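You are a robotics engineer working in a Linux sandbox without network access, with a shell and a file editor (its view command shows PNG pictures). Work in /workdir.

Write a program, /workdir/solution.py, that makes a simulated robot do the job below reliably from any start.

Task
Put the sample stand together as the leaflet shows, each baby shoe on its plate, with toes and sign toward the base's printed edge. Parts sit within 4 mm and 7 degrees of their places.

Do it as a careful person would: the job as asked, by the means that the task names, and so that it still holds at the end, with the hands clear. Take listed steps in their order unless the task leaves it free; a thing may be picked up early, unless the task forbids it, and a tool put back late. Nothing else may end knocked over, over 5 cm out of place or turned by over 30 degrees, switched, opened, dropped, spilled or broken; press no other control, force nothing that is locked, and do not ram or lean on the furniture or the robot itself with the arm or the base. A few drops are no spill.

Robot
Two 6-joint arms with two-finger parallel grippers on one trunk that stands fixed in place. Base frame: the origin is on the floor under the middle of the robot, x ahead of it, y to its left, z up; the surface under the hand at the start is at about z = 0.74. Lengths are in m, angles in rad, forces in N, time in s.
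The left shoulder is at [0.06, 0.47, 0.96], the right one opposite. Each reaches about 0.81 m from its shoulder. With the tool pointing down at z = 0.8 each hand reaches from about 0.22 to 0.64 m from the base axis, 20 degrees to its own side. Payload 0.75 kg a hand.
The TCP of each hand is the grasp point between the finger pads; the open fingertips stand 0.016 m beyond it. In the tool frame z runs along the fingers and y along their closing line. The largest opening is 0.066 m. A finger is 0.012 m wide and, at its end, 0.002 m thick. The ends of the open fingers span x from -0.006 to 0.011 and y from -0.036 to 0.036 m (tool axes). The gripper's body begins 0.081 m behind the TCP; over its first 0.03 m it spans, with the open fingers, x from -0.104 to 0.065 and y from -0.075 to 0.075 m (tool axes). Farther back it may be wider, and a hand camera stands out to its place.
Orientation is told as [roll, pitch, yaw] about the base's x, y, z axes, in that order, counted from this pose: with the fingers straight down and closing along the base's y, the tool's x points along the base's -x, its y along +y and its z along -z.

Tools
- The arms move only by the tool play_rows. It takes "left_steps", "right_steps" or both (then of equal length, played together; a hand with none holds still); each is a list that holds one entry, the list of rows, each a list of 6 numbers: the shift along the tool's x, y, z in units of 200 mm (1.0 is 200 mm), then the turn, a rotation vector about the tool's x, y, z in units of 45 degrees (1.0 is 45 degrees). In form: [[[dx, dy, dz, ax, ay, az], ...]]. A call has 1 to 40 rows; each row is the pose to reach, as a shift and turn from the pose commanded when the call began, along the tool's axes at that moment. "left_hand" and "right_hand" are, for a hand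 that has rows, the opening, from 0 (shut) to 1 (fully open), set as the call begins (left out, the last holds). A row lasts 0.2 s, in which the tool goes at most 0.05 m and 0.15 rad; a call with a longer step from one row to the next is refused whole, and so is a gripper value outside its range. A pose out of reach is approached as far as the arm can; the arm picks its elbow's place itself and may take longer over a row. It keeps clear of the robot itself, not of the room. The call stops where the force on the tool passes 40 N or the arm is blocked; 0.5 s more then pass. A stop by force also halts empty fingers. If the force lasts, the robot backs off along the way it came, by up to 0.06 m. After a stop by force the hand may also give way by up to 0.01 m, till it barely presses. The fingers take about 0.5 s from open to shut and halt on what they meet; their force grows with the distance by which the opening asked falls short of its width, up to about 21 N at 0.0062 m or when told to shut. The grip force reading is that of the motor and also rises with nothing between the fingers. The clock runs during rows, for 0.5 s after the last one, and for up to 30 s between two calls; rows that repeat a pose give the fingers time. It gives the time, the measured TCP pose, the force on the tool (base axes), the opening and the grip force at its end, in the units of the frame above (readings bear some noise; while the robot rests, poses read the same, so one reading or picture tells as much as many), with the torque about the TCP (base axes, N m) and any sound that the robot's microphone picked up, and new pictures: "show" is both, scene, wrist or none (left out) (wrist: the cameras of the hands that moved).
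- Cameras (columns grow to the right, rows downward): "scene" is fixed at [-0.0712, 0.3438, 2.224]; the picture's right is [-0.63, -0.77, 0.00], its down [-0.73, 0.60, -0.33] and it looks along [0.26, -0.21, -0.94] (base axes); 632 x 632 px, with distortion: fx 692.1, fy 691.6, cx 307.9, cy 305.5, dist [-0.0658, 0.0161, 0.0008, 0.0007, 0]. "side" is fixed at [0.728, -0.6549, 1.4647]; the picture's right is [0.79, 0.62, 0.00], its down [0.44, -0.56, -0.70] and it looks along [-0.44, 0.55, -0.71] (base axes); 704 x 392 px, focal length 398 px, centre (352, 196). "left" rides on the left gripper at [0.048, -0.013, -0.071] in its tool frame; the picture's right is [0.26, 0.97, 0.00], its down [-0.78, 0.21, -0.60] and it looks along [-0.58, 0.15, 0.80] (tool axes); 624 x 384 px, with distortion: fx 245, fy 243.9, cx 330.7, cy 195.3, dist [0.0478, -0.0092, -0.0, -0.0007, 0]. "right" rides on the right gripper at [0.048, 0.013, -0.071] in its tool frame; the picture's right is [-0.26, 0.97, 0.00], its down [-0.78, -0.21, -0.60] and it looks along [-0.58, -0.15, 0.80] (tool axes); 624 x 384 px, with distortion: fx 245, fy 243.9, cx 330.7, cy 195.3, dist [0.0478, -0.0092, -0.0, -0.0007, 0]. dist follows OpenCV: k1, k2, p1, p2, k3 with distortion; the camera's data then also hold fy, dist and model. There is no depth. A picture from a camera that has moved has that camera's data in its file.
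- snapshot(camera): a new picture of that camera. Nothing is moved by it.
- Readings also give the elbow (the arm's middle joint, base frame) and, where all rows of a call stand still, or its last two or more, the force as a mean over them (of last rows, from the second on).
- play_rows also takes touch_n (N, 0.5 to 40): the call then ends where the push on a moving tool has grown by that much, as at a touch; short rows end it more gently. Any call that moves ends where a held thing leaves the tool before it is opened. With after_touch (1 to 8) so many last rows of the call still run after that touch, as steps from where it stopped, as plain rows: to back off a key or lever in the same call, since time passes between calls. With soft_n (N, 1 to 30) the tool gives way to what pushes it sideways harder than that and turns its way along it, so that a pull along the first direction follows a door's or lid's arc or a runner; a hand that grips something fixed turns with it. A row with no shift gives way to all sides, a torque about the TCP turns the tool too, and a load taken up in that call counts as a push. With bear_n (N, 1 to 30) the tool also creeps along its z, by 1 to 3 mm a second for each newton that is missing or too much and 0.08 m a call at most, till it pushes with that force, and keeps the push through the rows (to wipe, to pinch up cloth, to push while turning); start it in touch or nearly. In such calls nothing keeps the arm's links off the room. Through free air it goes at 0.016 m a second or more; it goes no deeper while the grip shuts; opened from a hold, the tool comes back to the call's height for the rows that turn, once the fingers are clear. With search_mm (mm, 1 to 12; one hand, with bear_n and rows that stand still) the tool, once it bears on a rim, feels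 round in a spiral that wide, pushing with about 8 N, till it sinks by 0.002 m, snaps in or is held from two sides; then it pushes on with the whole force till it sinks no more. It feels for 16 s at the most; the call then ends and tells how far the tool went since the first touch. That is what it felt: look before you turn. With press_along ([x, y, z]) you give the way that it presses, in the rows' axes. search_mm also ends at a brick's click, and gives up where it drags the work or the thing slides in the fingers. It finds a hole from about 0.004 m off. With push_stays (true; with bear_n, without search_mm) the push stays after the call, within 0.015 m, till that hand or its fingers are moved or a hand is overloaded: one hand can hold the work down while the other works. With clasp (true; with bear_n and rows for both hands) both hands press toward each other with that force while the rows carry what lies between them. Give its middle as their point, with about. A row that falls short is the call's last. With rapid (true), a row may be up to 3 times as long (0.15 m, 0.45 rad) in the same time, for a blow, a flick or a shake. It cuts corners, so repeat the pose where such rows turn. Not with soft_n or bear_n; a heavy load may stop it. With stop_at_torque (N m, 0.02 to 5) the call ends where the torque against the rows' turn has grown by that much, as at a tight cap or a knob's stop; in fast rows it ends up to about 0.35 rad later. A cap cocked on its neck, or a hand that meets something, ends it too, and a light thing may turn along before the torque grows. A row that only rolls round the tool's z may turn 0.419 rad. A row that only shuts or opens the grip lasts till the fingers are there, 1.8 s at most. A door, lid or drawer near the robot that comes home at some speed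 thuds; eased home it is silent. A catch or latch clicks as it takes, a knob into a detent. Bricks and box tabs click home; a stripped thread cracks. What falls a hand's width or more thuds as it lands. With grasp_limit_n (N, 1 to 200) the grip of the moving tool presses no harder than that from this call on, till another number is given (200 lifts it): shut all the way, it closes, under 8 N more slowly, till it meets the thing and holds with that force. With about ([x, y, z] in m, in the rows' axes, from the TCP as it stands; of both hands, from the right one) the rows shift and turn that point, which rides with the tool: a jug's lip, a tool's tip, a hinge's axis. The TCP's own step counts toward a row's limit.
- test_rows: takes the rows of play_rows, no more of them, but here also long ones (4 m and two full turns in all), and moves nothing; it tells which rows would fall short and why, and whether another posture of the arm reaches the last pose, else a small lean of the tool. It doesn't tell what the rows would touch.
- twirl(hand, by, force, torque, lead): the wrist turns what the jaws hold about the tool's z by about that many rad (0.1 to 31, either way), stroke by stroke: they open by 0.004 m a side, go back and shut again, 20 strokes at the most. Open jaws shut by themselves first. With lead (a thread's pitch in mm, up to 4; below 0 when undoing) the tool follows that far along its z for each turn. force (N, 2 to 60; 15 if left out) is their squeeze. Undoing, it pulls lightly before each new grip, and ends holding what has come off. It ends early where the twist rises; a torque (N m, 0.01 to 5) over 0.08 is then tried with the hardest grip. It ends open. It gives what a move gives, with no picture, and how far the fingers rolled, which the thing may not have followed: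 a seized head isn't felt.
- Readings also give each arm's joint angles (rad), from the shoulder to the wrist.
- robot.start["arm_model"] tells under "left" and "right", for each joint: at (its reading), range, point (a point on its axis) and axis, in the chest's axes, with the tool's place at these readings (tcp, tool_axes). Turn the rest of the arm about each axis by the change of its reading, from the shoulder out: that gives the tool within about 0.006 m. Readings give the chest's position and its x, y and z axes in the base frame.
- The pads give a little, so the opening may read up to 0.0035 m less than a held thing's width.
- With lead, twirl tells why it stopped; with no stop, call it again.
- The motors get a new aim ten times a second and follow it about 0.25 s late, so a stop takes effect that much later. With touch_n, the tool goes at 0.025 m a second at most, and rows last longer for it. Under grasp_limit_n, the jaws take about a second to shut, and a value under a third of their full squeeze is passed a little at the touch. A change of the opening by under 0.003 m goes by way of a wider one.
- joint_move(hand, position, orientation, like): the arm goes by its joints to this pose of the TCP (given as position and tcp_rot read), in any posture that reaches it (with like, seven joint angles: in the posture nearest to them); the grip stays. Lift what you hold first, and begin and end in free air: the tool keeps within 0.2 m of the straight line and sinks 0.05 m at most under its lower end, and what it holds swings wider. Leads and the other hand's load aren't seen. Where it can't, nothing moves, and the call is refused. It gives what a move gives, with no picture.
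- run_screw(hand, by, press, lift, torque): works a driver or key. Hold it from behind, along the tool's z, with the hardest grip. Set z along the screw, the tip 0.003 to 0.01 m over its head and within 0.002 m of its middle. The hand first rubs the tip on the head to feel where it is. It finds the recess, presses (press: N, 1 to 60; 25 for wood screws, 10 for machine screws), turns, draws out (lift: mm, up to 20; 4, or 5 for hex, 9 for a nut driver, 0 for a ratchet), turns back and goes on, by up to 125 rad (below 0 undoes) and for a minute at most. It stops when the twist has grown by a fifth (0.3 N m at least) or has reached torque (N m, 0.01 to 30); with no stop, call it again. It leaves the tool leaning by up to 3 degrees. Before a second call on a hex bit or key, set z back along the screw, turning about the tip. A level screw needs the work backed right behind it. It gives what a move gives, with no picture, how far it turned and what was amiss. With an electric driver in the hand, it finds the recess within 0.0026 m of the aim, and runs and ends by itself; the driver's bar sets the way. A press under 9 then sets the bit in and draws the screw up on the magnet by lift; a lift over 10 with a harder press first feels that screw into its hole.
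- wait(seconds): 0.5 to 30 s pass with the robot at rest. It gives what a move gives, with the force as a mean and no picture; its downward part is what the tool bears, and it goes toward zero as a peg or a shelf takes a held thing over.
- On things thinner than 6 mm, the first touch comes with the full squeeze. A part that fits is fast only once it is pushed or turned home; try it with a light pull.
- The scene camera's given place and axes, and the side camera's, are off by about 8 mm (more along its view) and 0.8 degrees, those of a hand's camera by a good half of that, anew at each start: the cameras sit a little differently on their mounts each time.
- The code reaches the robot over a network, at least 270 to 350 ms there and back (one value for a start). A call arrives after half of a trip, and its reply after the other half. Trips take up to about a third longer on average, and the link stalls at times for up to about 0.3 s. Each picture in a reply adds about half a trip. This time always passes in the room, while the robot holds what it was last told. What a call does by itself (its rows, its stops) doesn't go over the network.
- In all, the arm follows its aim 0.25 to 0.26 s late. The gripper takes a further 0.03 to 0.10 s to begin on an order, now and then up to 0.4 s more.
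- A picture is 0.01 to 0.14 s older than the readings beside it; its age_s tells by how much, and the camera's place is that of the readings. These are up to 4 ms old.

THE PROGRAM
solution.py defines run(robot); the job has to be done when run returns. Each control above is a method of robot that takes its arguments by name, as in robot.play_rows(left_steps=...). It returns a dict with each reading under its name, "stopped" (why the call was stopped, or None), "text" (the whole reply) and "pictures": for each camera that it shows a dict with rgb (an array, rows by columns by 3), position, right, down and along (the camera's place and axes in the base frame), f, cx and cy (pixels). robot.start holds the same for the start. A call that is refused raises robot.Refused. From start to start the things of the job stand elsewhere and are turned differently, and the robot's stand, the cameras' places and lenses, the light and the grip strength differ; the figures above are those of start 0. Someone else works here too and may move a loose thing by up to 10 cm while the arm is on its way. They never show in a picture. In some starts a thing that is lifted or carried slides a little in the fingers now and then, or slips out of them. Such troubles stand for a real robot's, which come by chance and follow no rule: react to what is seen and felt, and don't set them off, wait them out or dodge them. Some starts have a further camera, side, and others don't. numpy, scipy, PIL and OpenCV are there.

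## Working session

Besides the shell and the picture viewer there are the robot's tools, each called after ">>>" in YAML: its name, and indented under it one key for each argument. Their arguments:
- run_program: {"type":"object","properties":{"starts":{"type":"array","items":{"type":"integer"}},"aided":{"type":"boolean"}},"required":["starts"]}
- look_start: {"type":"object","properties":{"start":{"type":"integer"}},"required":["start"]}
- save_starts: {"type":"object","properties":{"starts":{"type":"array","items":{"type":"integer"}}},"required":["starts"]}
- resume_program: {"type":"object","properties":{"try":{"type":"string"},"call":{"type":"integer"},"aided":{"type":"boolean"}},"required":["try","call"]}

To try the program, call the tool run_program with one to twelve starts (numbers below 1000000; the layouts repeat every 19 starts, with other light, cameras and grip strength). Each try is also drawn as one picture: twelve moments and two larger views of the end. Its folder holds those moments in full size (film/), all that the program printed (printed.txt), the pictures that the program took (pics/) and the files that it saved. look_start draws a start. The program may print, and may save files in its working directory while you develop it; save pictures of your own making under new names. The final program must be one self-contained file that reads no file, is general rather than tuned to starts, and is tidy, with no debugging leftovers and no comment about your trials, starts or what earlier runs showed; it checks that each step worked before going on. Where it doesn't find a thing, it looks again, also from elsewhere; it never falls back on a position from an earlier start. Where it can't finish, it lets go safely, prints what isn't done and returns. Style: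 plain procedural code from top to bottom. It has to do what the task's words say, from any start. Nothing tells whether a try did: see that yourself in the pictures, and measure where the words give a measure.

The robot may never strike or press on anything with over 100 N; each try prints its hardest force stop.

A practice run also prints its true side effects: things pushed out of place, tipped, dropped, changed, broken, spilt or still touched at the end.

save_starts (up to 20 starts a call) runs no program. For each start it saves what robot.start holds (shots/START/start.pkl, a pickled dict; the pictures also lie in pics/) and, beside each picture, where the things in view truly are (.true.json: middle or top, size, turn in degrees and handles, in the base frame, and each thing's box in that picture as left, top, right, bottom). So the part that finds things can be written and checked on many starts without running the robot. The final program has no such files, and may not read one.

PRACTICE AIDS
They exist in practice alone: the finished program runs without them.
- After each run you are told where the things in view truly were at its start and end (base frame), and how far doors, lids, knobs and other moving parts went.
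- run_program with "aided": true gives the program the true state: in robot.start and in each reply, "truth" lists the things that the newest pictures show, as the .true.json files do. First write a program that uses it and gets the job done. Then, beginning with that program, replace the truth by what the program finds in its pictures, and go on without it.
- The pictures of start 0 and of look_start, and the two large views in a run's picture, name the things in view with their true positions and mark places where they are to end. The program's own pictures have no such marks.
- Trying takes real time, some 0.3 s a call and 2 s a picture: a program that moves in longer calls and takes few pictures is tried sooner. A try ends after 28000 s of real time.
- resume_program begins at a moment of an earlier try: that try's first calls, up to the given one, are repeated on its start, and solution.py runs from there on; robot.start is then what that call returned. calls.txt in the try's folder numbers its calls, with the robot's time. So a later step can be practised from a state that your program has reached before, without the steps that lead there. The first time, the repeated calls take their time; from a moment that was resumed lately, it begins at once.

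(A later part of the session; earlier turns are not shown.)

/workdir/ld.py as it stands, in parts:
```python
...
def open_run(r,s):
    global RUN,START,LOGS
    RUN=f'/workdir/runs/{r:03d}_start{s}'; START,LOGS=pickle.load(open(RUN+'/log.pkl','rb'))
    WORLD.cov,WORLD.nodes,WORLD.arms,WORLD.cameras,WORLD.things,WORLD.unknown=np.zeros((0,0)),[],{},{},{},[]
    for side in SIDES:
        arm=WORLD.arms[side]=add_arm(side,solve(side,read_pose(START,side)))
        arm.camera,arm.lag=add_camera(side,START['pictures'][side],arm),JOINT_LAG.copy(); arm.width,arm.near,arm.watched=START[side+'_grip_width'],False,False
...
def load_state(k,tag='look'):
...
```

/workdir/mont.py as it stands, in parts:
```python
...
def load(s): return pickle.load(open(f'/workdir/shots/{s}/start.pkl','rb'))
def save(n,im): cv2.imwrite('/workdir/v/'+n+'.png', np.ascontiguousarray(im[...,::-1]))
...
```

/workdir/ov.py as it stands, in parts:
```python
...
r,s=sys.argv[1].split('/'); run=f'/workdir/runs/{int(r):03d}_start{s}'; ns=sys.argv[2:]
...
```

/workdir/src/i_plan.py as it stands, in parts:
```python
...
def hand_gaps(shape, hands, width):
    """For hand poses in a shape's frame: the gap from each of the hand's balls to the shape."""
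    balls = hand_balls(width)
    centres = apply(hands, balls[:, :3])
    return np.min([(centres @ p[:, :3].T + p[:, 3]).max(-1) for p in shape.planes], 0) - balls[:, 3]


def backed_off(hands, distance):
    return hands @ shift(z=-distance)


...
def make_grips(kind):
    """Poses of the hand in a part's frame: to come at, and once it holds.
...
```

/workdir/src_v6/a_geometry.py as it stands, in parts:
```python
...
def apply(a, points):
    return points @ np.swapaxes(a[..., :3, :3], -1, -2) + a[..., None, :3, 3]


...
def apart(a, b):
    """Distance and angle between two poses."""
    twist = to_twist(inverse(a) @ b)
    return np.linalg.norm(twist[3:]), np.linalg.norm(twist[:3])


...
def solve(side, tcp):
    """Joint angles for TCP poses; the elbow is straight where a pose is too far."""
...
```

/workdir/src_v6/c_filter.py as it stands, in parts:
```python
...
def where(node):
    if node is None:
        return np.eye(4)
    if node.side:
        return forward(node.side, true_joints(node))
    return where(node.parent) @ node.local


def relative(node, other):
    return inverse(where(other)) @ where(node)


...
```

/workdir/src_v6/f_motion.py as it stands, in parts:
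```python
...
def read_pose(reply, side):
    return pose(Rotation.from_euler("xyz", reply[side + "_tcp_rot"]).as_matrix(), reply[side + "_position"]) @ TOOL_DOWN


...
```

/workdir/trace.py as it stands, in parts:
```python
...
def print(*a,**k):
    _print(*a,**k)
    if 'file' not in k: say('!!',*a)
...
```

>>> run_program:
  starts: [52,53,54,55,56,61,65]
  aided: true

```text
start 52: the program ran to its end; ended at 928 s after 300 calls; force stops 0; side effects: none; picture: runs/026_start52/film.png
truly, at the start (base frame, m): stand base middle [0.459, 0.088, 0.752], turned -6.0 degrees; short post middle [0.645, 0.454, 0.767], turned -57.0 degrees; shoe plate middle [0.367, 0.568, 0.752], turned 30.0 degrees; yellow baby shoe middle [0.413, -0.227, 0.773], turned -92.0 degrees; medium post middle [0.533, 0.355, 0.787], turned -90.0 degrees; shoe plate middle [0.392, 0.416, 0.752], turned -85.0 degrees; pink baby shoe middle [0.469, -0.368, 0.773], turned -50.0 degrees; long post middle [0.533, 0.455, 0.802], turned -90.0 degrees; shoe plate middle [0.364, 0.277, 0.752], turned -74.0 degrees; light blue baby shoe middle [0.362, -0.111, 0.773], turned 84.0 degrees; sign post middle [0.596, 0.255, 0.831], turned -70.0 degrees; purple sign middle [0.582, -0.192, 0.781], turned -76.0 degrees; shoe strap middle [0.475, -0.363, 0.79], turned to -0.0 degrees (shut 0.0, open 110.0); shoe strap middle [0.42, -0.228, 0.79], turned to -0.0 degrees (shut 0.0, open 110.0); shoe strap middle [0.355, -0.11, 0.79], turned to -0.0 degrees (shut 0.0, open 110.0); sign block middle [0.582, -0.192, 0.749], turned -76.0 degrees
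truly, at the end (base frame, m): stand base middle [0.459, 0.088, 0.752], turned -6.0 degrees; short post middle [0.356, 0.074, 0.773], turned -97.0 degrees; shoe plate middle [0.455, 0.064, 0.829], turned 173.0 degrees; yellow baby shoe middle [0.413, -0.227, 0.773], turned -92.0 degrees; medium post middle [0.456, 0.063, 0.788], turned 174.0 degrees; shoe plate middle [0.356, 0.075, 0.799], turned 172.0 degrees; pink baby shoe middle [0.469, -0.368, 0.773], turned -50.0 degrees; long post middle [0.555, 0.052, 0.803], turned 174.0 degrees; shoe plate middle [0.498, 0.046, 0.777], turned 155.0 degrees; light blue baby shoe middle [0.362, -0.111, 0.773], turned 84.0 degrees; sign post middle [0.468, 0.169, 0.837], turned -6.0 degrees; purple sign middle [0.582, -0.192, 0.781], turned -76.0 degrees; shoe strap middle [0.475, -0.363, 0.79], turned to -0.0 degrees (shut 0.0, open 110.0); post rack middle [0.533, 0.43, 0.75], turned -90.0 degrees
truly, parts that move: shoe strap turns from 0 (shut) to 110 (open) degrees: -0 at the start, -0 to -0 on the way, -0 at the end; shoe strap turns from 0 (shut) to 110 (open) degrees: -0 at the start, -0 to -0 on the way, -0 at the end; shoe strap turns from 0 (shut) to 110 (open) degrees: -0 at the start, -0 to -0 on the way, -0 at the end; shoe strap turns from 0 (shut) to 110 (open) degrees: -0 at the start, -0 to -0 on the way, -0 at the end
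the middle plate isn't in its place
the middle plate isn't seen where it was
the left hand was stopped: stopped in row 12 (left hand): the held thing left the tool; the commanded pose is now the measured one
stopped: no way is left to place: high plate
not in place: high plate, yellow shoe, pink shoe, blue shoe, sign

start 53: the program ran to its end; ended at 1145 s after 387 calls; force stops 0; side effects: none; picture: runs/026_start53/film.png
truly, at the start (base frame, m): stand base middle [0.341, 0.257, 0.752], turned -83.0 degrees; short post middle [0.304, 0.577, 0.767], turned 140.0 degrees; shoe plate middle [0.364, 0.73, 0.752], turned 111.0 degrees; yellow baby shoe middle [0.271, -0.04, 0.773], turned -96.0 degrees; medium post middle [0.539, 0.485, 0.787], turned -111.0 degrees; shoe plate middle [0.63, 0.296, 0.752], turned -72.0 degrees; pink baby shoe middle [0.346, -0.217, 0.773], turned -6.0 degrees; long post middle [0.574, 0.579, 0.802], turned -111.0 degrees; shoe plate middle [0.281, 0.514, 0.752], turned -87.0 degrees; light blue baby shoe middle [0.353, 0.045, 0.773], turned 92.0 degrees; sign post middle [0.493, 0.74, 0.831], turned 5.0 degrees; purple sign middle [0.481, -0.001, 0.781], turned -70.0 degrees; shoe strap middle [0.278, -0.041, 0.79], turned to -0.0 degrees (shut 0.0, open 110.0); shoe strap middle [0.346, 0.044, 0.79], turned to -0.0 degrees (shut 0.0, open 110.0); shoe strap middle [0.347, -0.209, 0.79], turned to -0.0 degrees (shut 0.0, open 110.0); sign block middle [0.481, -0.001, 0.749], turned -70.0 degrees
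truly, at the end (base frame, m): stand base middle [0.341, 0.257, 0.752], turned -83.0 degrees; short post middle [0.305, 0.353, 0.773], turned 97.0 degrees; shoe plate middle [0.305, 0.353, 0.799], turned 98.0 degrees; yellow baby shoe middle [0.309, 0.354, 0.839], turned 97.0 degrees; medium post middle [0.317, 0.254, 0.788], turned 97.0 degrees; shoe plate middle [0.318, 0.254, 0.829], turned 96.0 degrees; pink baby shoe middle [0.322, 0.255, 0.869], turned 96.0 degrees; long post middle [0.329, 0.154, 0.803], turned 97.0 degrees; shoe plate middle [0.33, 0.155, 0.859], turned 97.0 degrees; light blue baby shoe middle [0.333, 0.154, 0.899], turned 98.0 degrees; sign post middle [0.423, 0.266, 0.837], turned -83.0 degrees; purple sign middle [0.423, 0.266, 0.951], turned -82.0 degrees; shoe strap middle [0.302, 0.354, 0.856], turned to -0.0 degrees (shut 0.0, open 110.0); shoe strap middle [0.314, 0.254, 0.886], turned to -0.0 degrees (shut 0.0, open 110.0); post rack middle [0.565, 0.555, 0.75], turned -111.0 degrees; shoe strap middle [0.326, 0.154, 0.916], turned to -0.0 degrees (shut 0.0, open 110.0)
truly, parts that move: shoe strap turns from 0 (shut) to 110 (open) degrees: -0 at the start, -0 to -0 on the way, -0 at the end; shoe strap turns from 0 (shut) to 110 (open) degrees: -0 at the start, -0 to -0 on the way, -0 at the end; shoe strap turns from 0 (shut) to 110 (open) degrees: -0 at the start, -0 to -0 on the way, -0 at the end; shoe strap turns from 0 (shut) to 110 (open) degrees: -0 at the start, -0 to -0 on the way, -0 at the end; shoe strap turns from 0 (shut) to 110 (open) degrees: -0 at the start, -0 to -0 on the way, -0 at the end; shoe strap turns from 0 (shut) to 110 (open) degrees: -0 at the start, -0 to -0 on the way, -0 at the end; shoe strap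 turns from 0 (shut) to 110 (open) degrees: -0 at the start, -0 to -0 on the way, -0 at the end; shoe strap turns from 0 (shut) to 110 (open) degrees: -0 at the start, -0 to -0 on the way, -0 at the end
the stand is put together

start 54: the program ran to its end; ended at 1417 s after 469 calls; force stops 0; side effects: none; picture: runs/026_start54/film.png
truly, at the start (base frame, m): stand base middle [0.328, 0.088, 0.752], turned -93.0 degrees; short post middle [0.458, 0.526, 0.767], turned -167.0 degrees; shoe plate middle [0.372, 0.546, 0.752], turned -170.0 degrees; yellow baby shoe middle [0.299, -0.23, 0.773], turned -100.0 degrees; medium post middle [0.564, 0.252, 0.787], turned -103.0 degrees; shoe plate middle [0.351, 0.406, 0.752], turned -97.0 degrees; pink baby shoe middle [0.384, -0.362, 0.773], turned -82.0 degrees; long post middle [0.587, 0.35, 0.802], turned -103.0 degrees; shoe plate middle [0.302, 0.306, 0.752], turned -101.0 degrees; light blue baby shoe middle [0.3, -0.137, 0.773], turned -88.0 degrees; sign post middle [0.443, 0.3, 0.831], turned -167.0 degrees; purple sign middle [0.455, -0.166, 0.781], turned -110.0 degrees; shoe strap middle [0.391, -0.361, 0.79], turned to -0.0 degrees (shut 0.0, open 110.0); shoe strap middle [0.306, -0.232, 0.79], turned to -0.0 degrees (shut 0.0, open 110.0); shoe strap middle [0.308, -0.137, 0.79], turned to -0.0 degrees (shut 0.0, open 110.0); sign block middle [0.455, -0.166, 0.749], turned -110.0 degrees
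truly, at the end (base frame, m): stand base middle [0.328, 0.088, 0.752], turned -93.0 degrees; short post middle [0.308, 0.189, 0.773], turned 178.0 degrees; shoe plate middle [0.309, 0.19, 0.799], turned 88.0 degrees; yellow baby shoe middle [0.313, 0.19, 0.839], turned 88.0 degrees; shoe plate middle [0.299, -0.01, 0.859], turned 86.0 degrees; pink baby shoe middle [0.308, 0.088, 0.869], turned 87.0 degrees; long post middle [0.298, -0.01, 0.803], turned 176.0 degrees; shoe plate middle [0.304, 0.09, 0.829], turned 86.0 degrees; light blue baby shoe middle [0.301, -0.012, 0.899], turned 87.0 degrees; sign post middle [0.41, 0.084, 0.837], turned 87.0 degrees; purple sign middle [0.41, 0.083, 0.951], turned -93.0 degrees; shoe strap middle [0.305, 0.19, 0.856], turned to -0.0 degrees (shut 0.0, open 110.0)
truly, parts that move: shoe strap turns from 0 (shut) to 110 (open) degrees: -0 at the start, -0 to -0 on the way, -0 at the end; shoe strap turns from 0 (shut) to 110 (open) degrees: -0 at the start, -0 to -0 on the way, -0 at the end; shoe strap turns from 0 (shut) to 110 (open) degrees: -0 at the start, -0 to -0 on the way, 0 at the end; shoe strap turns from 0 (shut) to 110 (open) degrees: -0 at the start, -0 to -0 on the way, -0 at the end; shoe strap turns from 0 (shut) to 110 (open) degrees: 0 at the start, 0 to 0 on the way, 0 at the end; shoe strap turns from 0 (shut) to 110 (open) degrees: 0 at the start, 0 to 0 on the way, 0 at the end; shoe strap turns from 0 (shut) to 110 (open) degrees: 0 at the start, 0 to 0 on the way, 0 at the end; shoe strap turns from 0 (shut) to 110 (open) degrees: 0 at the start, 0 to 0 on the way, 0 at the end
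the middle plate isn't seen where it was
the high plate isn't seen where it was
the stand is put together

start 55: the program ran to its end; ended at 1283 s after 423 calls; force stops 0; side effects: none; picture: runs/026_start55/film.png
truly, at the start (base frame, m): stand base middle [0.426, 0.191, 0.752], turned -98.0 degrees; short post middle [0.597, 0.322, 0.767], turned -102.0 degrees; shoe plate middle [0.375, 0.661, 0.752], turned 110.0 degrees; yellow baby shoe middle [0.309, -0.152, 0.773], turned -101.0 degrees; medium post middle [0.528, 0.449, 0.787], turned -87.0 degrees; shoe plate middle [0.353, 0.519, 0.752], turned -113.0 degrees; pink baby shoe middle [0.537, -0.283, 0.773], turned 20.0 degrees; long post middle [0.523, 0.549, 0.802], turned -87.0 degrees; shoe plate middle [0.386, 0.41, 0.752], turned -92.0 degrees; light blue baby shoe middle [0.422, -0.038, 0.773], turned -102.0 degrees; sign post middle [0.637, 0.372, 0.831], turned 57.0 degrees; purple sign middle [0.58, -0.076, 0.781], turned -60.0 degrees; shoe strap middle [0.316, -0.154, 0.79], turned to -0.0 degrees (shut 0.0, open 110.0); shoe strap middle [0.429, -0.04, 0.79], turned to -0.0 degrees (shut 0.0, open 110.0); shoe strap middle [0.535, -0.276, 0.79], turned to -0.0 degrees (shut 0.0, open 110.0); sign block middle [0.58, -0.076, 0.749], turned -60.0 degrees
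truly, at the end (base frame, m): stand base middle [0.43, 0.184, 0.752], turned -97.0 degrees; short post middle [0.418, 0.286, 0.773], turned 82.0 degrees; shoe plate middle [0.406, 0.188, 0.829], turned 84.0 degrees; yellow baby shoe middle [0.423, 0.286, 0.839], turned 82.0 degrees; medium post middle [0.405, 0.187, 0.788], turned 83.0 degrees; shoe plate middle [0.393, 0.088, 0.859], turned 83.0 degrees; pink baby shoe middle [0.409, 0.188, 0.869], turned 83.0 degrees; long post middle [0.392, 0.088, 0.803], turned 83.0 degrees; shoe plate middle [0.42, 0.287, 0.799], turned 82.0 degrees; light blue baby shoe middle [0.396, 0.088, 0.899], turned 82.0 degrees; sign post middle [0.511, 0.173, 0.837], turned -98.0 degrees; purple sign middle [0.511, 0.174, 0.951], turned -98.0 degrees; shoe strap middle [0.416, 0.287, 0.856], turned to -0.0 degrees (shut 0.0, open 110.0); post rack middle [0.524, 0.524, 0.75], turned -87.0 degrees; shoe strap middle [0.402, 0.189, 0.886], turned to -0.0 degrees (shut 0.0, open 110.0)
truly, parts that move: shoe strap turns from 0 (shut) to 110 (open) degrees: -0 at the start, -0 to -0 on the way, -0 at the end; shoe strap turns from 0 (shut) to 110 (open) degrees: -0 at the start, -0 to -0 on the way, -0 at the end; shoe strap turns from 0 (shut) to 110 (open) degrees: -0 at the start, -0 to -0 on the way, -0 at the end; shoe strap turns from 0 (shut) to 110 (open) degrees: -0 at the start, -0 to -0 on the way, -0 at the end; shoe strap turns from 0 (shut) to 110 (open) degrees: -0 at the start, -0 to -0 on the way, -0 at the end; shoe strap turns from 0 (shut) to 110 (open) degrees: -0 at the start, -0 to -0 on the way, -0 at the end; shoe strap turns from 0 (shut) to 110 (open) degrees: -0 at the start, -0 to -0 on the way, -0 at the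 end; shoe strap turns from 0 (shut) to 110 (open) degrees: -0 at the start, -0 to -0 on the way, -0 at the end
the stand is put together

start 56: the program ran to its end; ended at 1257 s after 421 calls; force stops 0; side effects: none; picture: runs/026_start56/film.png
truly, at the start (base frame, m): stand base middle [0.521, 0.274, 0.752], turned -170.0 degrees; short post middle [0.744, 0.669, 0.767], turned 71.0 degrees; shoe plate middle [0.489, 0.79, 0.752], turned 11.0 degrees; yellow baby shoe middle [0.466, -0.052, 0.773], turned -94.0 degrees; medium post middle [0.627, 0.483, 0.787], turned -91.0 degrees; shoe plate middle [0.406, 0.643, 0.752], turned -86.0 degrees; pink baby shoe middle [0.412, -0.183, 0.773], turned 108.0 degrees; long post middle [0.628, 0.583, 0.802], turned -91.0 degrees; shoe plate middle [0.431, 0.505, 0.752], turned -112.0 degrees; light blue baby shoe middle [0.47, 0.059, 0.773], turned -87.0 degrees; sign post middle [0.82, 0.43, 0.831], turned -180.0 degrees; purple sign middle [0.604, 0.023, 0.781], turned -99.0 degrees; shoe strap middle [0.405, -0.185, 0.79], turned to -0.0 degrees (shut 0.0, open 110.0); shoe strap middle [0.473, -0.053, 0.79], turned to -0.0 degrees (shut 0.0, open 110.0); shoe strap middle [0.478, 0.06, 0.79], turned to -0.0 degrees (shut 0.0, open 110.0); sign block middle [0.604, 0.023, 0.749], turned -99.0 degrees
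truly, at the end (base frame, m): stand base middle [0.521, 0.274, 0.752], turned -170.0 degrees; short post middle [0.615, 0.316, 0.773], turned 10.0 degrees; shoe plate middle [0.616, 0.315, 0.799], turned 10.0 degrees; yellow baby shoe middle [0.617, 0.311, 0.839], turned 10.0 degrees; medium post middle [0.517, 0.298, 0.788], turned 10.0 degrees; shoe plate middle [0.419, 0.28, 0.859], turned 9.0 degrees; pink baby shoe middle [0.519, 0.294, 0.869], turned 8.0 degrees; long post middle [0.419, 0.281, 0.803], turned 99.0 degrees; shoe plate middle [0.518, 0.297, 0.829], turned 9.0 degrees; light blue baby shoe middle [0.419, 0.278, 0.899], turned 9.0 degrees; sign post middle [0.536, 0.193, 0.837], turned -170.0 degrees; purple sign middle [0.536, 0.193, 0.951], turned -170.0 degrees; shoe strap middle [0.418, 0.285, 0.916], turned to -0.0 degrees (shut 0.0, open 110.0); shoe strap middle [0.518, 0.301, 0.886], turned to -0.0 degrees (shut 0.0, open 110.0); shoe strap middle [0.616, 0.318, 0.856], turned to -0.0 degrees (shut 0.0, open 110.0)
truly, parts that move: shoe strap turns from 0 (shut) to 110 (open) degrees: -0 at the start, -0 to -0 on the way, -0 at the end; shoe strap turns from 0 (shut) to 110 (open) degrees: -0 at the start, -0 to -0 on the way, -0 at the end; shoe strap turns from 0 (shut) to 110 (open) degrees: -0 at the start, -0 to -0 on the way, -0 at the end; shoe strap turns from 0 (shut) to 110 (open) degrees: -0 at the start, -0 to -0 on the way, -0 at the end; shoe strap turns from 0 (shut) to 110 (open) degrees: -0 at the start, -0 to -0 on the way, -0 at the end; shoe strap turns from 0 (shut) to 110 (open) degrees: -0 at the start, -0 to -0 on the way, -0 at the end; shoe strap turns from 0 (shut) to 110 (open) degrees: -0 at the start, -0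 to -0 on the way, -0 at the end; shoe strap turns from 0 (shut) to 110 (open) degrees: -0 at the start, -0 to -0 on the way, -0 at the end
the middle plate isn't seen where it was
the stand is put together

start 61: the program ran to its end; ended at 1407 s after 471 calls; force stops 0; side effects: none; picture: runs/026_start61/film.png
truly, at the start (base frame, m): stand base middle [0.513, 0.208, 0.752], turned 173.0 degrees; short post middle [0.568, 0.692, 0.767], turned -108.0 degrees; shoe plate middle [0.412, 0.732, 0.752], turned 93.0 degrees; yellow baby shoe middle [0.434, -0.069, 0.773], turned -86.0 degrees; medium post middle [0.716, 0.478, 0.787], turned -81.0 degrees; shoe plate middle [0.385, 0.581, 0.752], turned 60.0 degrees; pink baby shoe middle [0.449, -0.211, 0.773], turned -135.0 degrees; long post middle [0.7, 0.577, 0.802], turned -81.0 degrees; shoe plate middle [0.552, 0.435, 0.752], turned -95.0 degrees; light blue baby shoe middle [0.386, 0.035, 0.773], turned -85.0 degrees; sign post middle [0.598, 0.589, 0.831], turned 81.0 degrees; purple sign middle [0.596, -0.082, 0.781], turned -80.0 degrees; shoe strap middle [0.441, -0.068, 0.79], turned to -0.0 degrees (shut 0.0, open 110.0); shoe strap middle [0.394, 0.035, 0.79], turned to -0.0 degrees (shut 0.0, open 110.0); shoe strap middle [0.454, -0.217, 0.79], turned to -0.0 degrees (shut 0.0, open 110.0); sign block middle [0.596, -0.082, 0.749], turned -80.0 degrees
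truly, at the end (base frame, m): stand base middle [0.491, 0.216, 0.752], turned 175.0 degrees; short post middle [0.593, 0.233, 0.773], turned -95.0 degrees; shoe plate middle [0.494, 0.24, 0.829], turned -5.0 degrees; yellow baby shoe middle [0.594, 0.228, 0.839], turned -5.0 degrees; medium post middle [0.494, 0.241, 0.788], turned 85.0 degrees; shoe plate middle [0.395, 0.248, 0.859], turned -4.0 degrees; pink baby shoe middle [0.493, 0.237, 0.869], turned -5.0 degrees; long post middle [0.394, 0.249, 0.803], turned -5.0 degrees; shoe plate middle [0.594, 0.232, 0.799], turned -5.0 degrees; light blue baby shoe middle [0.395, 0.244, 0.899], turned -5.0 degrees; sign post middle [0.485, 0.134, 0.837], turned -4.0 degrees; purple sign middle [0.485, 0.134, 0.951], turned 176.0 degrees; shoe strap middle [0.395, 0.252, 0.916], turned to -0.0 degrees (shut 0.0, open 110.0); shoe strap middle [0.494, 0.245, 0.886], turned to -0.0 degrees (shut 0.0, open 110.0)
truly, parts that move: shoe strap turns from 0 (shut) to 110 (open) degrees: -0 at the start, -0 to -0 on the way, -0 at the end; shoe strap turns from 0 (shut) to 110 (open) degrees: -0 at the start, -0 to -0 on the way, -0 at the end; shoe strap turns from 0 (shut) to 110 (open) degrees: -0 at the start, -0 to -0 on the way, -0 at the end; shoe strap turns from 0 (shut) to 110 (open) degrees: -0 at the start, -0 to -0 on the way, -0 at the end; shoe strap turns from 0 (shut) to 110 (open) degrees: -0 at the start, -0 to -0 on the way, -0 at the end; shoe strap turns from 0 (shut) to 110 (open) degrees: -0 at the start, -0 to -0 on the way, -0 at the end; shoe strap turns from 0 (shut) to 110 (open) degrees: -0 at the start, -0 to -0 on the way, -0 at the end; shoe strap turns from 0 (shut) to 110 (open) degrees: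 -0 at the start, -0 to -0 on the way, -0 at the end
the medium post isn't in its place
the high plate isn't seen where it was
the stand is put together

start 65: the program ran to its end; ended at 1345 s after 473 calls; force stops 0; side effects: none; picture: runs/026_start65/film.png
truly, at the start (base frame, m): stand base middle [0.49, 0.189, 0.752], turned -13.0 degrees; short post middle [0.788, 0.308, 0.767], turned -57.0 degrees; shoe plate middle [0.463, 0.686, 0.752], turned 121.0 degrees; yellow baby shoe middle [0.402, -0.125, 0.773], turned -90.0 degrees; medium post middle [0.595, 0.445, 0.787], turned -90.0 degrees; shoe plate middle [0.459, 0.549, 0.752], turned -112.0 degrees; pink baby shoe middle [0.467, -0.244, 0.773], turned -79.0 degrees; long post middle [0.595, 0.545, 0.802], turned -90.0 degrees; shoe plate middle [0.435, 0.4, 0.752], turned -77.0 degrees; light blue baby shoe middle [0.441, 0.0, 0.773], turned -85.0 degrees; sign post middle [0.763, 0.42, 0.831], turned -6.0 degrees; purple sign middle [0.631, -0.092, 0.781], turned -76.0 degrees; shoe strap middle [0.449, 0.001, 0.79], turned to -0.0 degrees (shut 0.0, open 110.0); shoe strap middle [0.41, -0.125, 0.79], turned to -0.0 degrees (shut 0.0, open 110.0); shoe strap middle [0.475, -0.243, 0.79], turned to -0.0 degrees (shut 0.0, open 110.0)
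truly, at the end (base frame, m): stand base middle [0.47, 0.202, 0.752], turned -15.0 degrees; short post middle [0.367, 0.204, 0.773], turned -15.0 degrees; shoe plate middle [0.464, 0.178, 0.829], turned 165.0 degrees; yellow baby shoe middle [0.369, 0.207, 0.839], turned 165.0 degrees; medium post middle [0.464, 0.177, 0.788], turned 165.0 degrees; shoe plate middle [0.56, 0.152, 0.859], turned 165.0 degrees; pink baby shoe middle [0.464, 0.181, 0.869], turned 165.0 degrees; long post middle [0.56, 0.151, 0.803], turned 165.0 degrees; shoe plate middle [0.367, 0.204, 0.799], turned 165.0 degrees; light blue baby shoe middle [0.561, 0.155, 0.899], turned 165.0 degrees; sign post middle [0.492, 0.281, 0.837], turned -15.0 degrees; purple sign middle [0.631, -0.075, 0.781], turned -77.0 degrees; shoe strap middle [0.366, 0.2, 0.856], turned to -0.0 degrees (shut 0.0, open 110.0)
truly, parts that move: shoe strap turns from 0 (shut) to 110 (open) degrees: -0 at the start, -0 to -0 on the way, -0 at the end; shoe strap turns from 0 (shut) to 110 (open) degrees: -0 at the start, -0 to -0 on the way, -0 at the end; shoe strap turns from 0 (shut) to 110 (open) degrees: -0 at the start, -0 to -0 on the way, -0 at the end; shoe strap turns from 0 (shut) to 110 (open) degrees: -0 at the start, -0 to -0 on the way, -0 at the end; shoe strap turns from 0 (shut) to 110 (open) degrees: -0 at the start, -0 to -0 on the way, -0 at the end; shoe strap turns from 0 (shut) to 110 (open) degrees: -0 at the start, -0 to -0 on the way, -0 at the end; shoe strap turns from 0 (shut) to 110 (open) degrees: -0 at the start, -0 to -0 on the way, -0 at the end; shoe strap turns from 0 (shut) to 110 (open) degrees: -0 at the start, -0 to -0 on the way, -0 at the end
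the medium post isn't in its place
the middle plate isn't seen where it was
the sign isn't seen where it was
stopped: no way is left to place: sign
not in place: sign
```

```bash
cd /workdir; python3 sm.py 26 | cut -c1-200; cat seg.sh
```

```text
===== 52 real 1010 cpu 118 MB 240
#37  found 
 #189 hold MOVED[-7.9 0.2 -0.1 -0.1 -2.2 4.9] w60.4 | low pl T49/1,T91/2 (-1,-2,1)y3t6 | base T82/0,T88/0 (-2,3,-0)y-0t0
 #240 conf MOVED[ -0.1 -6.3 -19.8 -15. 2.8 -8.4] w66.0 | middle T33/12,F29/33 (-26,10,31)y-1t0 | base T73/1,T88/1 (-2,3,-0)y-0t0
240 !! the middle plate isn't in its place
242 !! the middle plate isn't seen where it was
248    found True 0.72 (1,1,-0)y0t0
251 !! the left hand was stopped: stopped in row 12 (left hand): the held thing left the tool; the commanded pose is now the measured one
262    found True 0.68 (-4,-1,-1)y0t0
 #295 hold MOVED[-6.7 -0.1 -0. -0. -1.8 4.1] w60.6 | middle T39/3,T70/2 (-0,-0,1)y2t7 | base T51/0,T70/0 (-2,3,-0)y-0t0
298 !! stopped: no way is left to place: high plate
298 !! not in place: high plate, yellow shoe, pink shoe, blue shoe, sign
  rounds {'medium post': 5, 'middle plate': 8}
  end:  shoe p (43,-13,-51)y-19t0; yellow (87,-298,-65)y94t0; pink b (58,-432,-95)y136t0; light  (-176,-188,-125)y-90t0; purple (152,-348,-169)y-70t0;
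===== 53 real 1252 cpu 134 MB 320
#35  found 
91 !! base move None [338.7 258.3]
 #166 hold MOVED[-2.6 -0. 0.5 -0. 6.8 -1. ] w51.0 | low pl T84/6 (-3,0,-0)y-0t2 | base - (-2,1,-1)y1t0
#310 put right hand pink shoe [307.3  -4.8 740. ]
 #351 hold MOVED[ 0.2 0.5 0.1 -0.5 0.2 -7.1] w3.7 | sign T63/2 (-0,0,-0)y0t1 | sign p T78/0 (-0,1,0)y0t0
386 !! the stand is put together
  rounds {}
  end:  yellow (-0,1,0)y0t0; pink b (-0,1,0)y-1t0; light  (1,0,1)y1t0; purple (1,0,1)y1t0;
===== 54 real 1581 cpu 166 MB 392
#36  found 
99 !! base move None [327.2  89. ]
200 !! the middle plate isn't seen where it was
202    found True 0.52 (1,-1,1)y0t0
 #271 hold MOVED[-28.3 0.2 -1.1 -0.6 -3.9 17.3] w60.4 | high p T67/3,T86/6 (-1,0,-1)y1t28 | base T83/0,- (-1,1,-0)y-0t0
283 !! the high plate isn't seen where it was
289    found True 0.71 (1,-1,1)y-1t146
#299 pass_over right hand high plate [307.4 -29.6 957.9] grip (0,38,16
#397 put right hand yellow shoe [488.3  12.5 740. ]
468 !! the stand is put together
  rounds {'low plate': 5, 'high plate': 10}
  end:  yellow (-1,0,0)y1t0; pink b (1,1,0)y0t0; light  (1,-1,1)y0t0; purple (1,0,1)y0t0;
===== 55 real 1387 cpu 148 MB 450
#38  found 
62 !! base move [ -0. -40.] [430.  186.3]
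 #64 conf MOVED[ 0. 0. 0.6 -10.7 -4.5 -0. ] w15.4 | medium T69/3 (1,-2,1)y0t7 | base T81/15 (3,-4,-0)y-1t0
 #231 hold MOVED[-2.6 0.1 0.5 -0.3 6.5 -1.2] w51.3 | high p T84/3 (5,-0,0)y-1t2 | base - (3,-5,-0)y-1t0
 #233 hold MOVED[-3.7 0.3 -0.1 -0.1 5.8 -0.7] w50.5 | high p T80/3 (-4,1,1)y-1t3 | base - (4,-5,-0)y-1t0
#291 put right hand yellow shoe [319.4 -36.  740. ]
#332 put right hand pink shoe [319.4 -36.  740. ]
#374 pass_over right hand sign [444.2 -89.  939.2] grip (0,0,52)p70s0.
422 !! the stand is put together
  rounds {}
  end:  shoe p (-1,3,1)y-1t0; yellow (-0,1,0)y-1t0; pink b (-1,-1,0)y0t0; light  (-1,-2,1)y-1t0; purple (0,-0,1)y-1t0;
===== 56 real 1365 cpu 146 MB 293
#34  found 
190 !! the middle plate isn't seen where it was
192    found True 0.68 (-2,-1,1)y1t0
 #265 hold MOVED[-3.3 -0.4 0.1 0.2 3.9 -5.2] w43.6 | blue s T67/4 (-0,-0,0)y1t3 | high p T79/1 (-1,1,-1)y1t0
#289 put right hand yellow shoe [402.3  22.  740. ]
#331 put right hand pink shoe [400.1   2.9 740. ]
#374 pass_over right hand sign [332.5  43.2 932.3] grip (-20,0,52)p10s
 #376 hold MOVED[ 0. -5.4 0.1 5.8 -0.2 -4.4] w3.9 | sign T30/2 (1,-1,2)y1t4 | sign p T39/0 (0,1,0)y0t0
420 !! the stand is put together
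  rounds {}
  end:  yellow (-1,1,0)y0t0; pink b (-2,0,0)y-2t0; light  (-0,-1,1)y-1t0; purple (-1,0,1)y0t0;
===== 61 real 1524 cpu 169 MB 495
#36  found 
112 !! base move [-39.4   6.9] [518.2 207.7]
 #114 conf MOVED[-0. -0. 2.8 -6.9 1.4 0. ] w15.0 | medium T59/4 (-1,3,1)y-1t5 | base T89/2 (6,0,-0)y0t0
116 !! the medium post isn't in its place
 #117 conf MOVED[-3.4 0. 3. -0.5 -9.6 -0.6] w36.1 | medium T79/20 (-3,0,2)y4t0 | base T85/0 (6,-0,-0)y0t0
#155 put left hand long post [392.  478.4 740. ]
203    found True 0.55 (-0,-0,1)y-0t0
288 !! the high plate isn't seen where it was
290    found True 0.56 (1,1,1)y-1t0
#349 put right hand yellow shoe [397.4  10.3 740. ]
#387 put right hand pink shoe [400.4  43.8 740. ]
#426 pass_over right hand sign [332.5  43.2 932.3] grip (-40,0,52)p20s
470 !! the stand is put together
  rounds {'medium post': 17}
  end:  shoe p (-2,1,0)y1t0; yellow (-2,-0,0)y0t0; pink b (-0,-1,0)y0t0; light  (-2,1,1)y0t0; purple (-1,0,1)y1t0;
===== 65 real 1477 cpu 166 MB 500
#34  found 
66 !! base move [-34.6  20. ] [492.  186.6]
 #68 conf MOVED[ 0. -0. -2.1 8.5 -2.3 0. ] w15.0 | medium T43/6 (4,0,-1)y1t6 | base T81/9 (1,-2,-0)y-1t0
70 !! the medium post isn't in its place
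 #71 conf MOVED[-0.6 7.4 -0.7 -8.6 -0.7 -1.2] w35.5 | medium T88/36 (1,0,-0)y-0t0 | base T83/0 (2,-2,-0)y-1t0
#159 put left hand short post [677.1 400.3 740. ]
280 !! the middle plate isn't seen where it was
282    found True 0.69 (1,-1,1)y0t0
#385 put right hand yellow shoe [410.2   6.8 740. ]
#427 put right hand pink shoe [410.2   6.8 740. ]
467 !! the sign isn't seen where it was
471    found True 0.67 (5,1,0)y-0t10
 #472 conf MOVED[ -9.4 0.2 -0.1 -0.7 -10.7 -0. ] w29.8 | sign T79/31 (0,0,-0)y-0t10
472 !! stopped: no way is left to place: sign
472 !! not in place: sign
  rounds {'medium post': 13, 'long post': 5, 'short post': 10, 'middle plate': 7}
  end:  yellow (1,-1,0)y0t0; pink b (-0,-1,0)y0t0; light  (0,-1,1)y0t0; purple (227,-308,-169)y-62t10;
#!/bin/bash
# seg.sh RUN START FROM TO
awk -v a=$3 -v b=$4 '{ if (match($0,/#[0-9]+/)) n=substr($0,RSTART+1,RLENGTH-1)+0; if (n>=a && n<=b) print }' /workdir/runs/$(printf %03d $1)_start$2/trace.txt | sed 's/  */ /g; s/\[ /[/g; s/ \]/]/g' | cut -c1-${5:-150}
```

```bash
cd /workdir; ./seg.sh 26 65 455 475 170; echo; ./seg.sh 26 52 228 300 150; python3 - <<'E'
import pickle,numpy as np
for s,a in((55,62),(61,112),(65,66)):
    st,log=pickle.load(open(f'/workdir/runs/026_start{s}/log.pkl','rb'))
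    for k in range(a-2,a+3): r=log[k][2]; print(s,k+1,log[k][0],r.get('left_position'),r.get('left_force'))
st,log=pickle.load(open(f'/workdir/runs/026_start65/log.pkl','rb')); last=None
for k,(n,a,r) in enumerate(log):
    for t in r.get('truth',[]):
        if t['name'] in('purple sign',) and (t['centre'],t['tilt'])!=last: last=(t['centre'],t['tilt']); print(k+1,r.get('clock'),t['centre'],t['yaw'],t['tilt'])
        if t['name']=='sign block' and k>440: print('   block',k+1,t['centre'],t['yaw'],t['tilt'])
E
```

```text
 #458 at [0.5 -0. -0.1 -0.7 1.1 0.2] miss [-0.5 1. -1.1]
 #459 hold w44.3 | pink s T71/2,T66/0 (1,0,1)y-0t0 | middle T81/2,- (-1,-0,1)y0t0
 #462 look w66.0 | pink s T69/0,T65/1 (0,-1,1)y-0t0 | middle T81/4,- (-1,0,1)y0t0
 seated [0.5 -0.2 -0.3 -0.5 1.3 -0.]
#462 pick right hand sign grip (40,0,52)p45s2.8
 #464 conf w29.7 | sign T82/1 (-1,-0,-0)y-0t0
 #465 conf w29.7 | sign T82/1 (-1,-0,-0)y-0t0
 #466 look w29.5 | sign F12/5 (-2,-15,-11)y1t18
 #467 conf w29.5 | sign - (-2,-15,-11)y1t18
!! the sign isn't seen where it was
#467 recover
#469 find_again sign
 #470 look w49.8 | sign F19/5 (-1,-17,-0)y1t10
 #471 look w49.8 | sign - (-1,-17,-0)y1t10
 found True 0.67 (5,1,0)y-0t10
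#471 pick right hand sign grip (40,0,52)p45s2.8
 #472 conf MOVED[-9.4 0.2 -0.1 -0.7 -10.7 -0.] w29.8 | sign T79/31 (0,0,-0)y-0t10
!! stopped: no way is left to place: sign
#472 clear_hands
#472 recover
!! not in place: sign
real 1477 cpu 166 MB 500

 #228 at [-0. 0.2 -0.3 1.3 1.3 -7.7] miss [1.8 1.1 0.6]
 #229 at [0.4 0.1 0.2 0.5 3.8 -9.2] miss [0.8 3.6 -1.7]
 #230 at [0.3 0.3 -0.1 1.1 2.1 -11.5] miss [1.5 1.8 -0.9]
 #231 at [0.2 0.6 -0.4 0.1 2.1 -11.9] miss [0.8 1.9 -2.8]
 #233 hold w58.7 | middle -,- (-1,4,-29)y3t41 | base T71/0,T84/0 (-2,3,-0)y-0t0 [long post -,F0/0] [medium post F30/0,F0/0]
 #236 look w66.0 | middle F19/6,F3/1 (-42,15,39)y19t0 | base T74/1,T69/0 (-2,3,-0)y-0t0
 #238 look w66.0 | middle F23/8,F20/12 (-42,15,39)y19t0 | base T73/2,T85/0 (-2,3,-0)y-0t0
 #240 conf MOVED[-0.1 -6.3 -19.8 -15. 2.8 -8.4] w66.0 | middle T33/12,F29/33 (-26,10,31)y-1t0 | base T73/1,T88/1 (-2,3,-0)y-0t0
!! the middle plate isn't in its place
#240 recover
#240 pick right hand middle plate grip (0,38,16)p30s0.0
 #242 conf w66.0 | middle - (-26,10,31)y-1t0 | base T49/0 (-2,3,-0)y-0t0
!! the middle plate isn't seen where it was
#242 recover
#242 find_again middle plate
 #245 look w66.0 | middle - -
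 #246 look w66.0 | middle - -
 #247 look w66.0 | middle T76/1 (1,0,-0)y0t0
 #248 look w66.0 | middle T63/1 (1,0,-0)y0t0
 found True 0.72 (1,1,-0)y0t0
#248 pick left hand middle plate grip (0,38,16)p20s0.0
 #249 conf w66.0 | middle T85/2 (-2,0,1)y3t0
 #250 conf w66.0 | middle T88/1 (-2,1,1)y2t0
 #251 look w66.0 | middle T90/1 (-2,1,1)y2t0
!! the left hand was stopped: stopped in row 12 (left hand): the held thing left the tool; the commanded pose is now the measured one
#255 recover
#258 find_again middle plate
 #259 look w36.0 | middle - -
 #260 look w36.0 | middle - -
 #261 look w36.0 | middle T56/2 (-4,-1,1)y1t0
 #262 look w36.0 | middle T61/1 (-4,-1,1)y1t0
 found True 0.68 (-4,-1,-1)y0t0
#262 pick left hand middle plate grip (0,38,16)p10s0.0
 #263 conf w66.2 | middle T85/1 (-3,-0,0)y3t0
 #264 conf w66.2 | middle T85/1 (-3,-0,0)y2t0
 #265 look w66.2 | middle T88/1 (-2,0,0)y2t0
 #271 hold w60.6 | middle T93/1 (-3,0,-1)y2t0 | base - (-2,3,-0)y-0t0
#271 set_in left hand middle plate 0
 #273 hold w60.6 | middle T88/1 (-0,-0,-0)y2t3 | base T83/0 (-2,3,-0)y-0t0
 #276 hold w60.6 | middle T55/4,T87/0 (1,-0,1)y2t3 | base T59/0,T86/0 (-2,3,-0)y-0t0
 #278 hold w60.6 | middle T50/2,T79/0 (1,0,0)y2t7 | base T57/1,T76/0 (-2,3,-0)y-0t0
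 #280 hold w60.6 | middle T49/1,T79/0 (-0,-1,1)y2t6 | base T51/0,T80/1 (-2,3,-0)y-0t0
 #286 at [-5.9 5.2 -0.2 3.2 1.7 12.8] miss [0.9 -0.5 -0.1]
 #287 at [-5.7 5.6 -0.5 -1.9 -2.5 13.4] miss [4.2 2.6 -1.2]
 #288 at [-5.8 5.4 -0.1 -1.5 -2.8 8.9] miss [2.6 0.9 1.2]
 #289 at [-0.3 -0.2 -0.2 0.5 0. 5.8] miss [0.5 0.1 1.]
 #290 at [-0. -0.1 -0.3 0.5 1. 3.] miss [0.8 0.9 -3.2]
 #291 at [0.3 0.2 -0.2 -0.2 1.9 -0.9] miss [0.2 1.7 -1.8]
 #292 at [0.5 0.5 -0.1 -0.7 3. -2.1] miss [-0.1 2.8 -2.1]
 #293 at [0.3 0.3 -0.3 0.4 2.7 -2.] miss [1. 2.5 -3.3]
 #295 hold MOVED[-6.7 -0.1 -0. -0. -1.8 4.1] w60.6 | middle T39/3,T70/2 (-0,-0,1)y2t7 | base T51/0,T70/0 (-2,3,-0)y-0t0
 #298 look w66.2 | middle T59/21,T72/4 (1,-1,1)y3t0 | base T54/0,T73/0 (-2,3,-0)y-0t0
 seated [-0.3 1.1 1.7 0.6 -0.1 1.3]
!! stopped: no way is left to place: high plate
#298 clear_hands
#298 recover
!! not in place: high plate, yellow shoe, pink shoe, blue shoe, sign
real 1010 cpu 118 MB 240
55 61 play_rows [0.4011, 0.1971, 0.8222] [-1.3, 1.8, 6.6]
55 62 play_rows [0.4013, 0.1969, 0.8222] [-1.1, 1.5, 9.1]
55 63 play_rows [0.4014, 0.1966, 0.8221] [-0.4, 2.1, 10.2]
55 64 play_rows [0.4081, 0.1794, 0.8185] [-13.3, 18.8, 9.5]
55 65 play_rows [0.4111, 0.1789, 0.8198] [4.0, -1.9, -1.4]
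61 111 play_rows [0.5187, 0.2363, 0.8267] [-0.4, 0.8, 5.8]
61 112 play_rows [0.5188, 0.2363, 0.8266] [1.8, 0.5, 8.3]
61 113 play_rows [0.5187, 0.2361, 0.8266] [1.0, 0.1, 9.0]
61 114 play_rows [0.4908, 0.2465, 0.83] [17.7, -3.7, -7.3]
61 115 play_rows [0.4885, 0.2455, 0.8303] [-2.2, 0.7, 0.1]
65 65 play_rows [0.4857, 0.167, 0.8243] [-7.6, 5.6, 5.4]
65 66 play_rows [0.4856, 0.1666, 0.8242] [-0.3, 0.3, 9.5]
65 67 play_rows [0.4855, 0.1665, 0.8242] [-0.8, 1.4, 10.2]
65 68 play_rows [0.4567, 0.1836, 0.8261] [13.5, -8.8, -6.0]
65 69 play_rows [0.455, 0.1836, 0.8261] [-3.0, 3.1, -0.3]
1 0.9 [0.631, -0.092, 0.781] -76.0 0
   block 442 [0.631, -0.092, 0.749] -76.0 0
   block 443 [0.631, -0.092, 0.749] -76.0 0
   block 444 [0.631, -0.092, 0.749] -76.0 0
   block 445 [0.631, -0.092, 0.749] -76.0 0
   block 452 [0.631, -0.092, 0.749] -76.0 0
   block 453 [0.631, -0.092, 0.749] -76.0 0
   block 458 [0.631, -0.092, 0.749] -76.0 0
   block 459 [0.631, -0.092, 0.749] -76.0 0
   block 460 [0.631, -0.092, 0.749] -76.0 0
   block 461 [0.631, -0.092, 0.749] -76.0 0
   block 462 [0.631, -0.092, 0.749] -76.0 0
   block 463 [0.631, -0.092, 0.749] -76.0 0
   block 464 [0.631, -0.092, 0.749] -76.0 0
   block 465 [0.631, -0.092, 0.749] -76.0 0
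466 1319.0 [0.632, -0.077, 0.792] -77.0 18
   block 466 [0.627, -0.078, 0.749] -77.0 0
   block 467 [0.626, -0.078, 0.749] -77.0 0
468 1321.9 [0.631, -0.073, 0.781] -77.0 10
   block 468 [0.627, -0.078, 0.749] -77.0 0
469 1325.0 [0.631, -0.075, 0.781] -77.0 10
   block 469 [0.627, -0.078, 0.749] -77.0 0
   block 470 [0.627, -0.078, 0.749] -77.0 0
   block 471 [0.627, -0.078, 0.749] -77.0 0
   block 472 [0.627, -0.078, 0.749] -77.0 0
```

```bash
cd /workdir; cat ov.py | head -20; python3 - <<'E'
exec(open('/workdir/ld.py').read())
open_run(26,65)
np.set_printoptions(precision=3)
for k in range(463,468):
    n,a,r=LOGS[k-1]; print(k,n,len(a.get('right_steps',[[]])[0]),solve('right',read_pose(r,'right')) if 'right_position' in r else '',r.get('right_position'),r.get('right_force'))
np.set_printoptions(precision=1)
for k in (464,465,466):
    load_state(k); s=WORLD.things['sign']; arm=WORLD.arms['right']; H=relative(arm,s); print(k,H[:3,3]*1e3,H[:3,2]*100,H[:3,1]*100,'gap',hand_gaps(s.shape,H,arm.width).min()*1e3)
g=make_grips('sign')
load_state(465); s=WORLD.things['sign']
i=[k for k in range(len(g.cost)) if abs(g.slant[k]-2.8)<.06 and abs(apply(g.held[k],PINCH[None])[0][0]-.04)<.002 and abs(np.degrees(np.arctan2(-g.held[k][2,0],-g.held[k][2,2]))-45)<1]
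H=relative(WORLD.arms['right'],s); k=min(i,key=lambda k:apart(g.hand[k],H)[1]); print('back',g.back[k])
for d in (g.back[k],.06,.04,.03,.018,0): print(d,backed_off(g.hand[k],d)[:3,3]*1e3,hand_gaps(s.shape,backed_off(g.hand[k],d),.03).min()*1e3,solve('right',where(s)@backed_off(g.hand[k],d))*100)
print(g.hand[k][:3,2]*100)
E
python3 -c "
from PIL import Image
ims=[Image.open(f'/workdir/runs/026_start65/o{k}.jpg').resize((624,384)) for k in (464,465,466,467)]
o=Image.new('RGB',(1248,768))
for i,m in enumerate(ims): o.paste(m,(624*(i%2),384*(i//2)))
o.save('/workdir/v/a.png')"
```

```text
import sys,cv2,numpy as np,glob
from mont import sheet
r,s=sys.argv[1].split('/'); run=f'/workdir/runs/{int(r):03d}_start{s}'; ns=sys.argv[2:]
ims=[cv2.imread(f'{run}/o{n.zfill(4 if n[-1]=="w" else 3)}.jpg')[...,::-1] for n in ns]
sheet('a',ims,cols=2 if len(ns)>1 else 1,sc=0.55 if len(ns)>1 else 0.8,flip=False,labels=ns)
463 play_rows 0 [ 1.195  0.619  1.27  -0.659  0.562  0.909] [0.3561, 0.1031, 0.9428] [-0.6, -1.4, 0.2]
464 play_rows 23 [ 0.267  0.848  1.12   0.888  0.909 -1.814] [0.6215, -0.1896, 0.8583] [1.1, -0.3, 3.1]
465 play_rows 4 [ 0.28   0.872  1.103  0.888  0.899 -1.808] [0.6216, -0.1821, 0.8496] [-8.9, -3.8, 1.4]
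466 play_rows 8 [ 0.332  1.016  0.925  0.864  0.875 -1.742] [0.636, -0.1483, 0.8195] [-9.0, -3.6, 4.3]
467 snapshot 0  None None
464 [ 94.8 -31.2 114. ] [-63.   36.1 -68.8] [-26.8 -93.2 -24.4] gap 32.07114466822507
465 [ 88.1 -29.1 105.6] [-63.   35.8 -68.9] [-26.9 -93.3 -24. ] gap 23.541571437060842
466 [58.9 -7.1 75.6] [-62.8  36.5 -68.8] [-26.9 -93.1 -24.9] gap 4.401281395187049
back 0.07
0.07 [ 87.2 -27.9 107.6] 25.66233661678373 [  26.7   87.4  109.7   91.    91.  -185.9]
0.06 [ 80.8 -24.3 100.7] 18.80130973872289 [  27.8   90.   107.    90.9   90.2 -185. ]
0.04 [ 68.2 -17.2  87. ] 5.079255982601229 [  30.    95.5  101.1   90.4   88.9 -182.9]
0.03 [ 61.9 -13.6  80.1] 1.74611245389632 [  31.1   98.3   97.7   90.1   88.4 -181.6]
0.018 [54.3 -9.3 71.9] 2.481791401004513 [  32.4  102.    93.4   89.5   88.  -179.9]
0 [42.9 -2.8 59.5] 3.177412851371757 [  34.3  107.8   85.9   88.2   87.6 -176.8]
[-63.3  35.9 -68.6]
```

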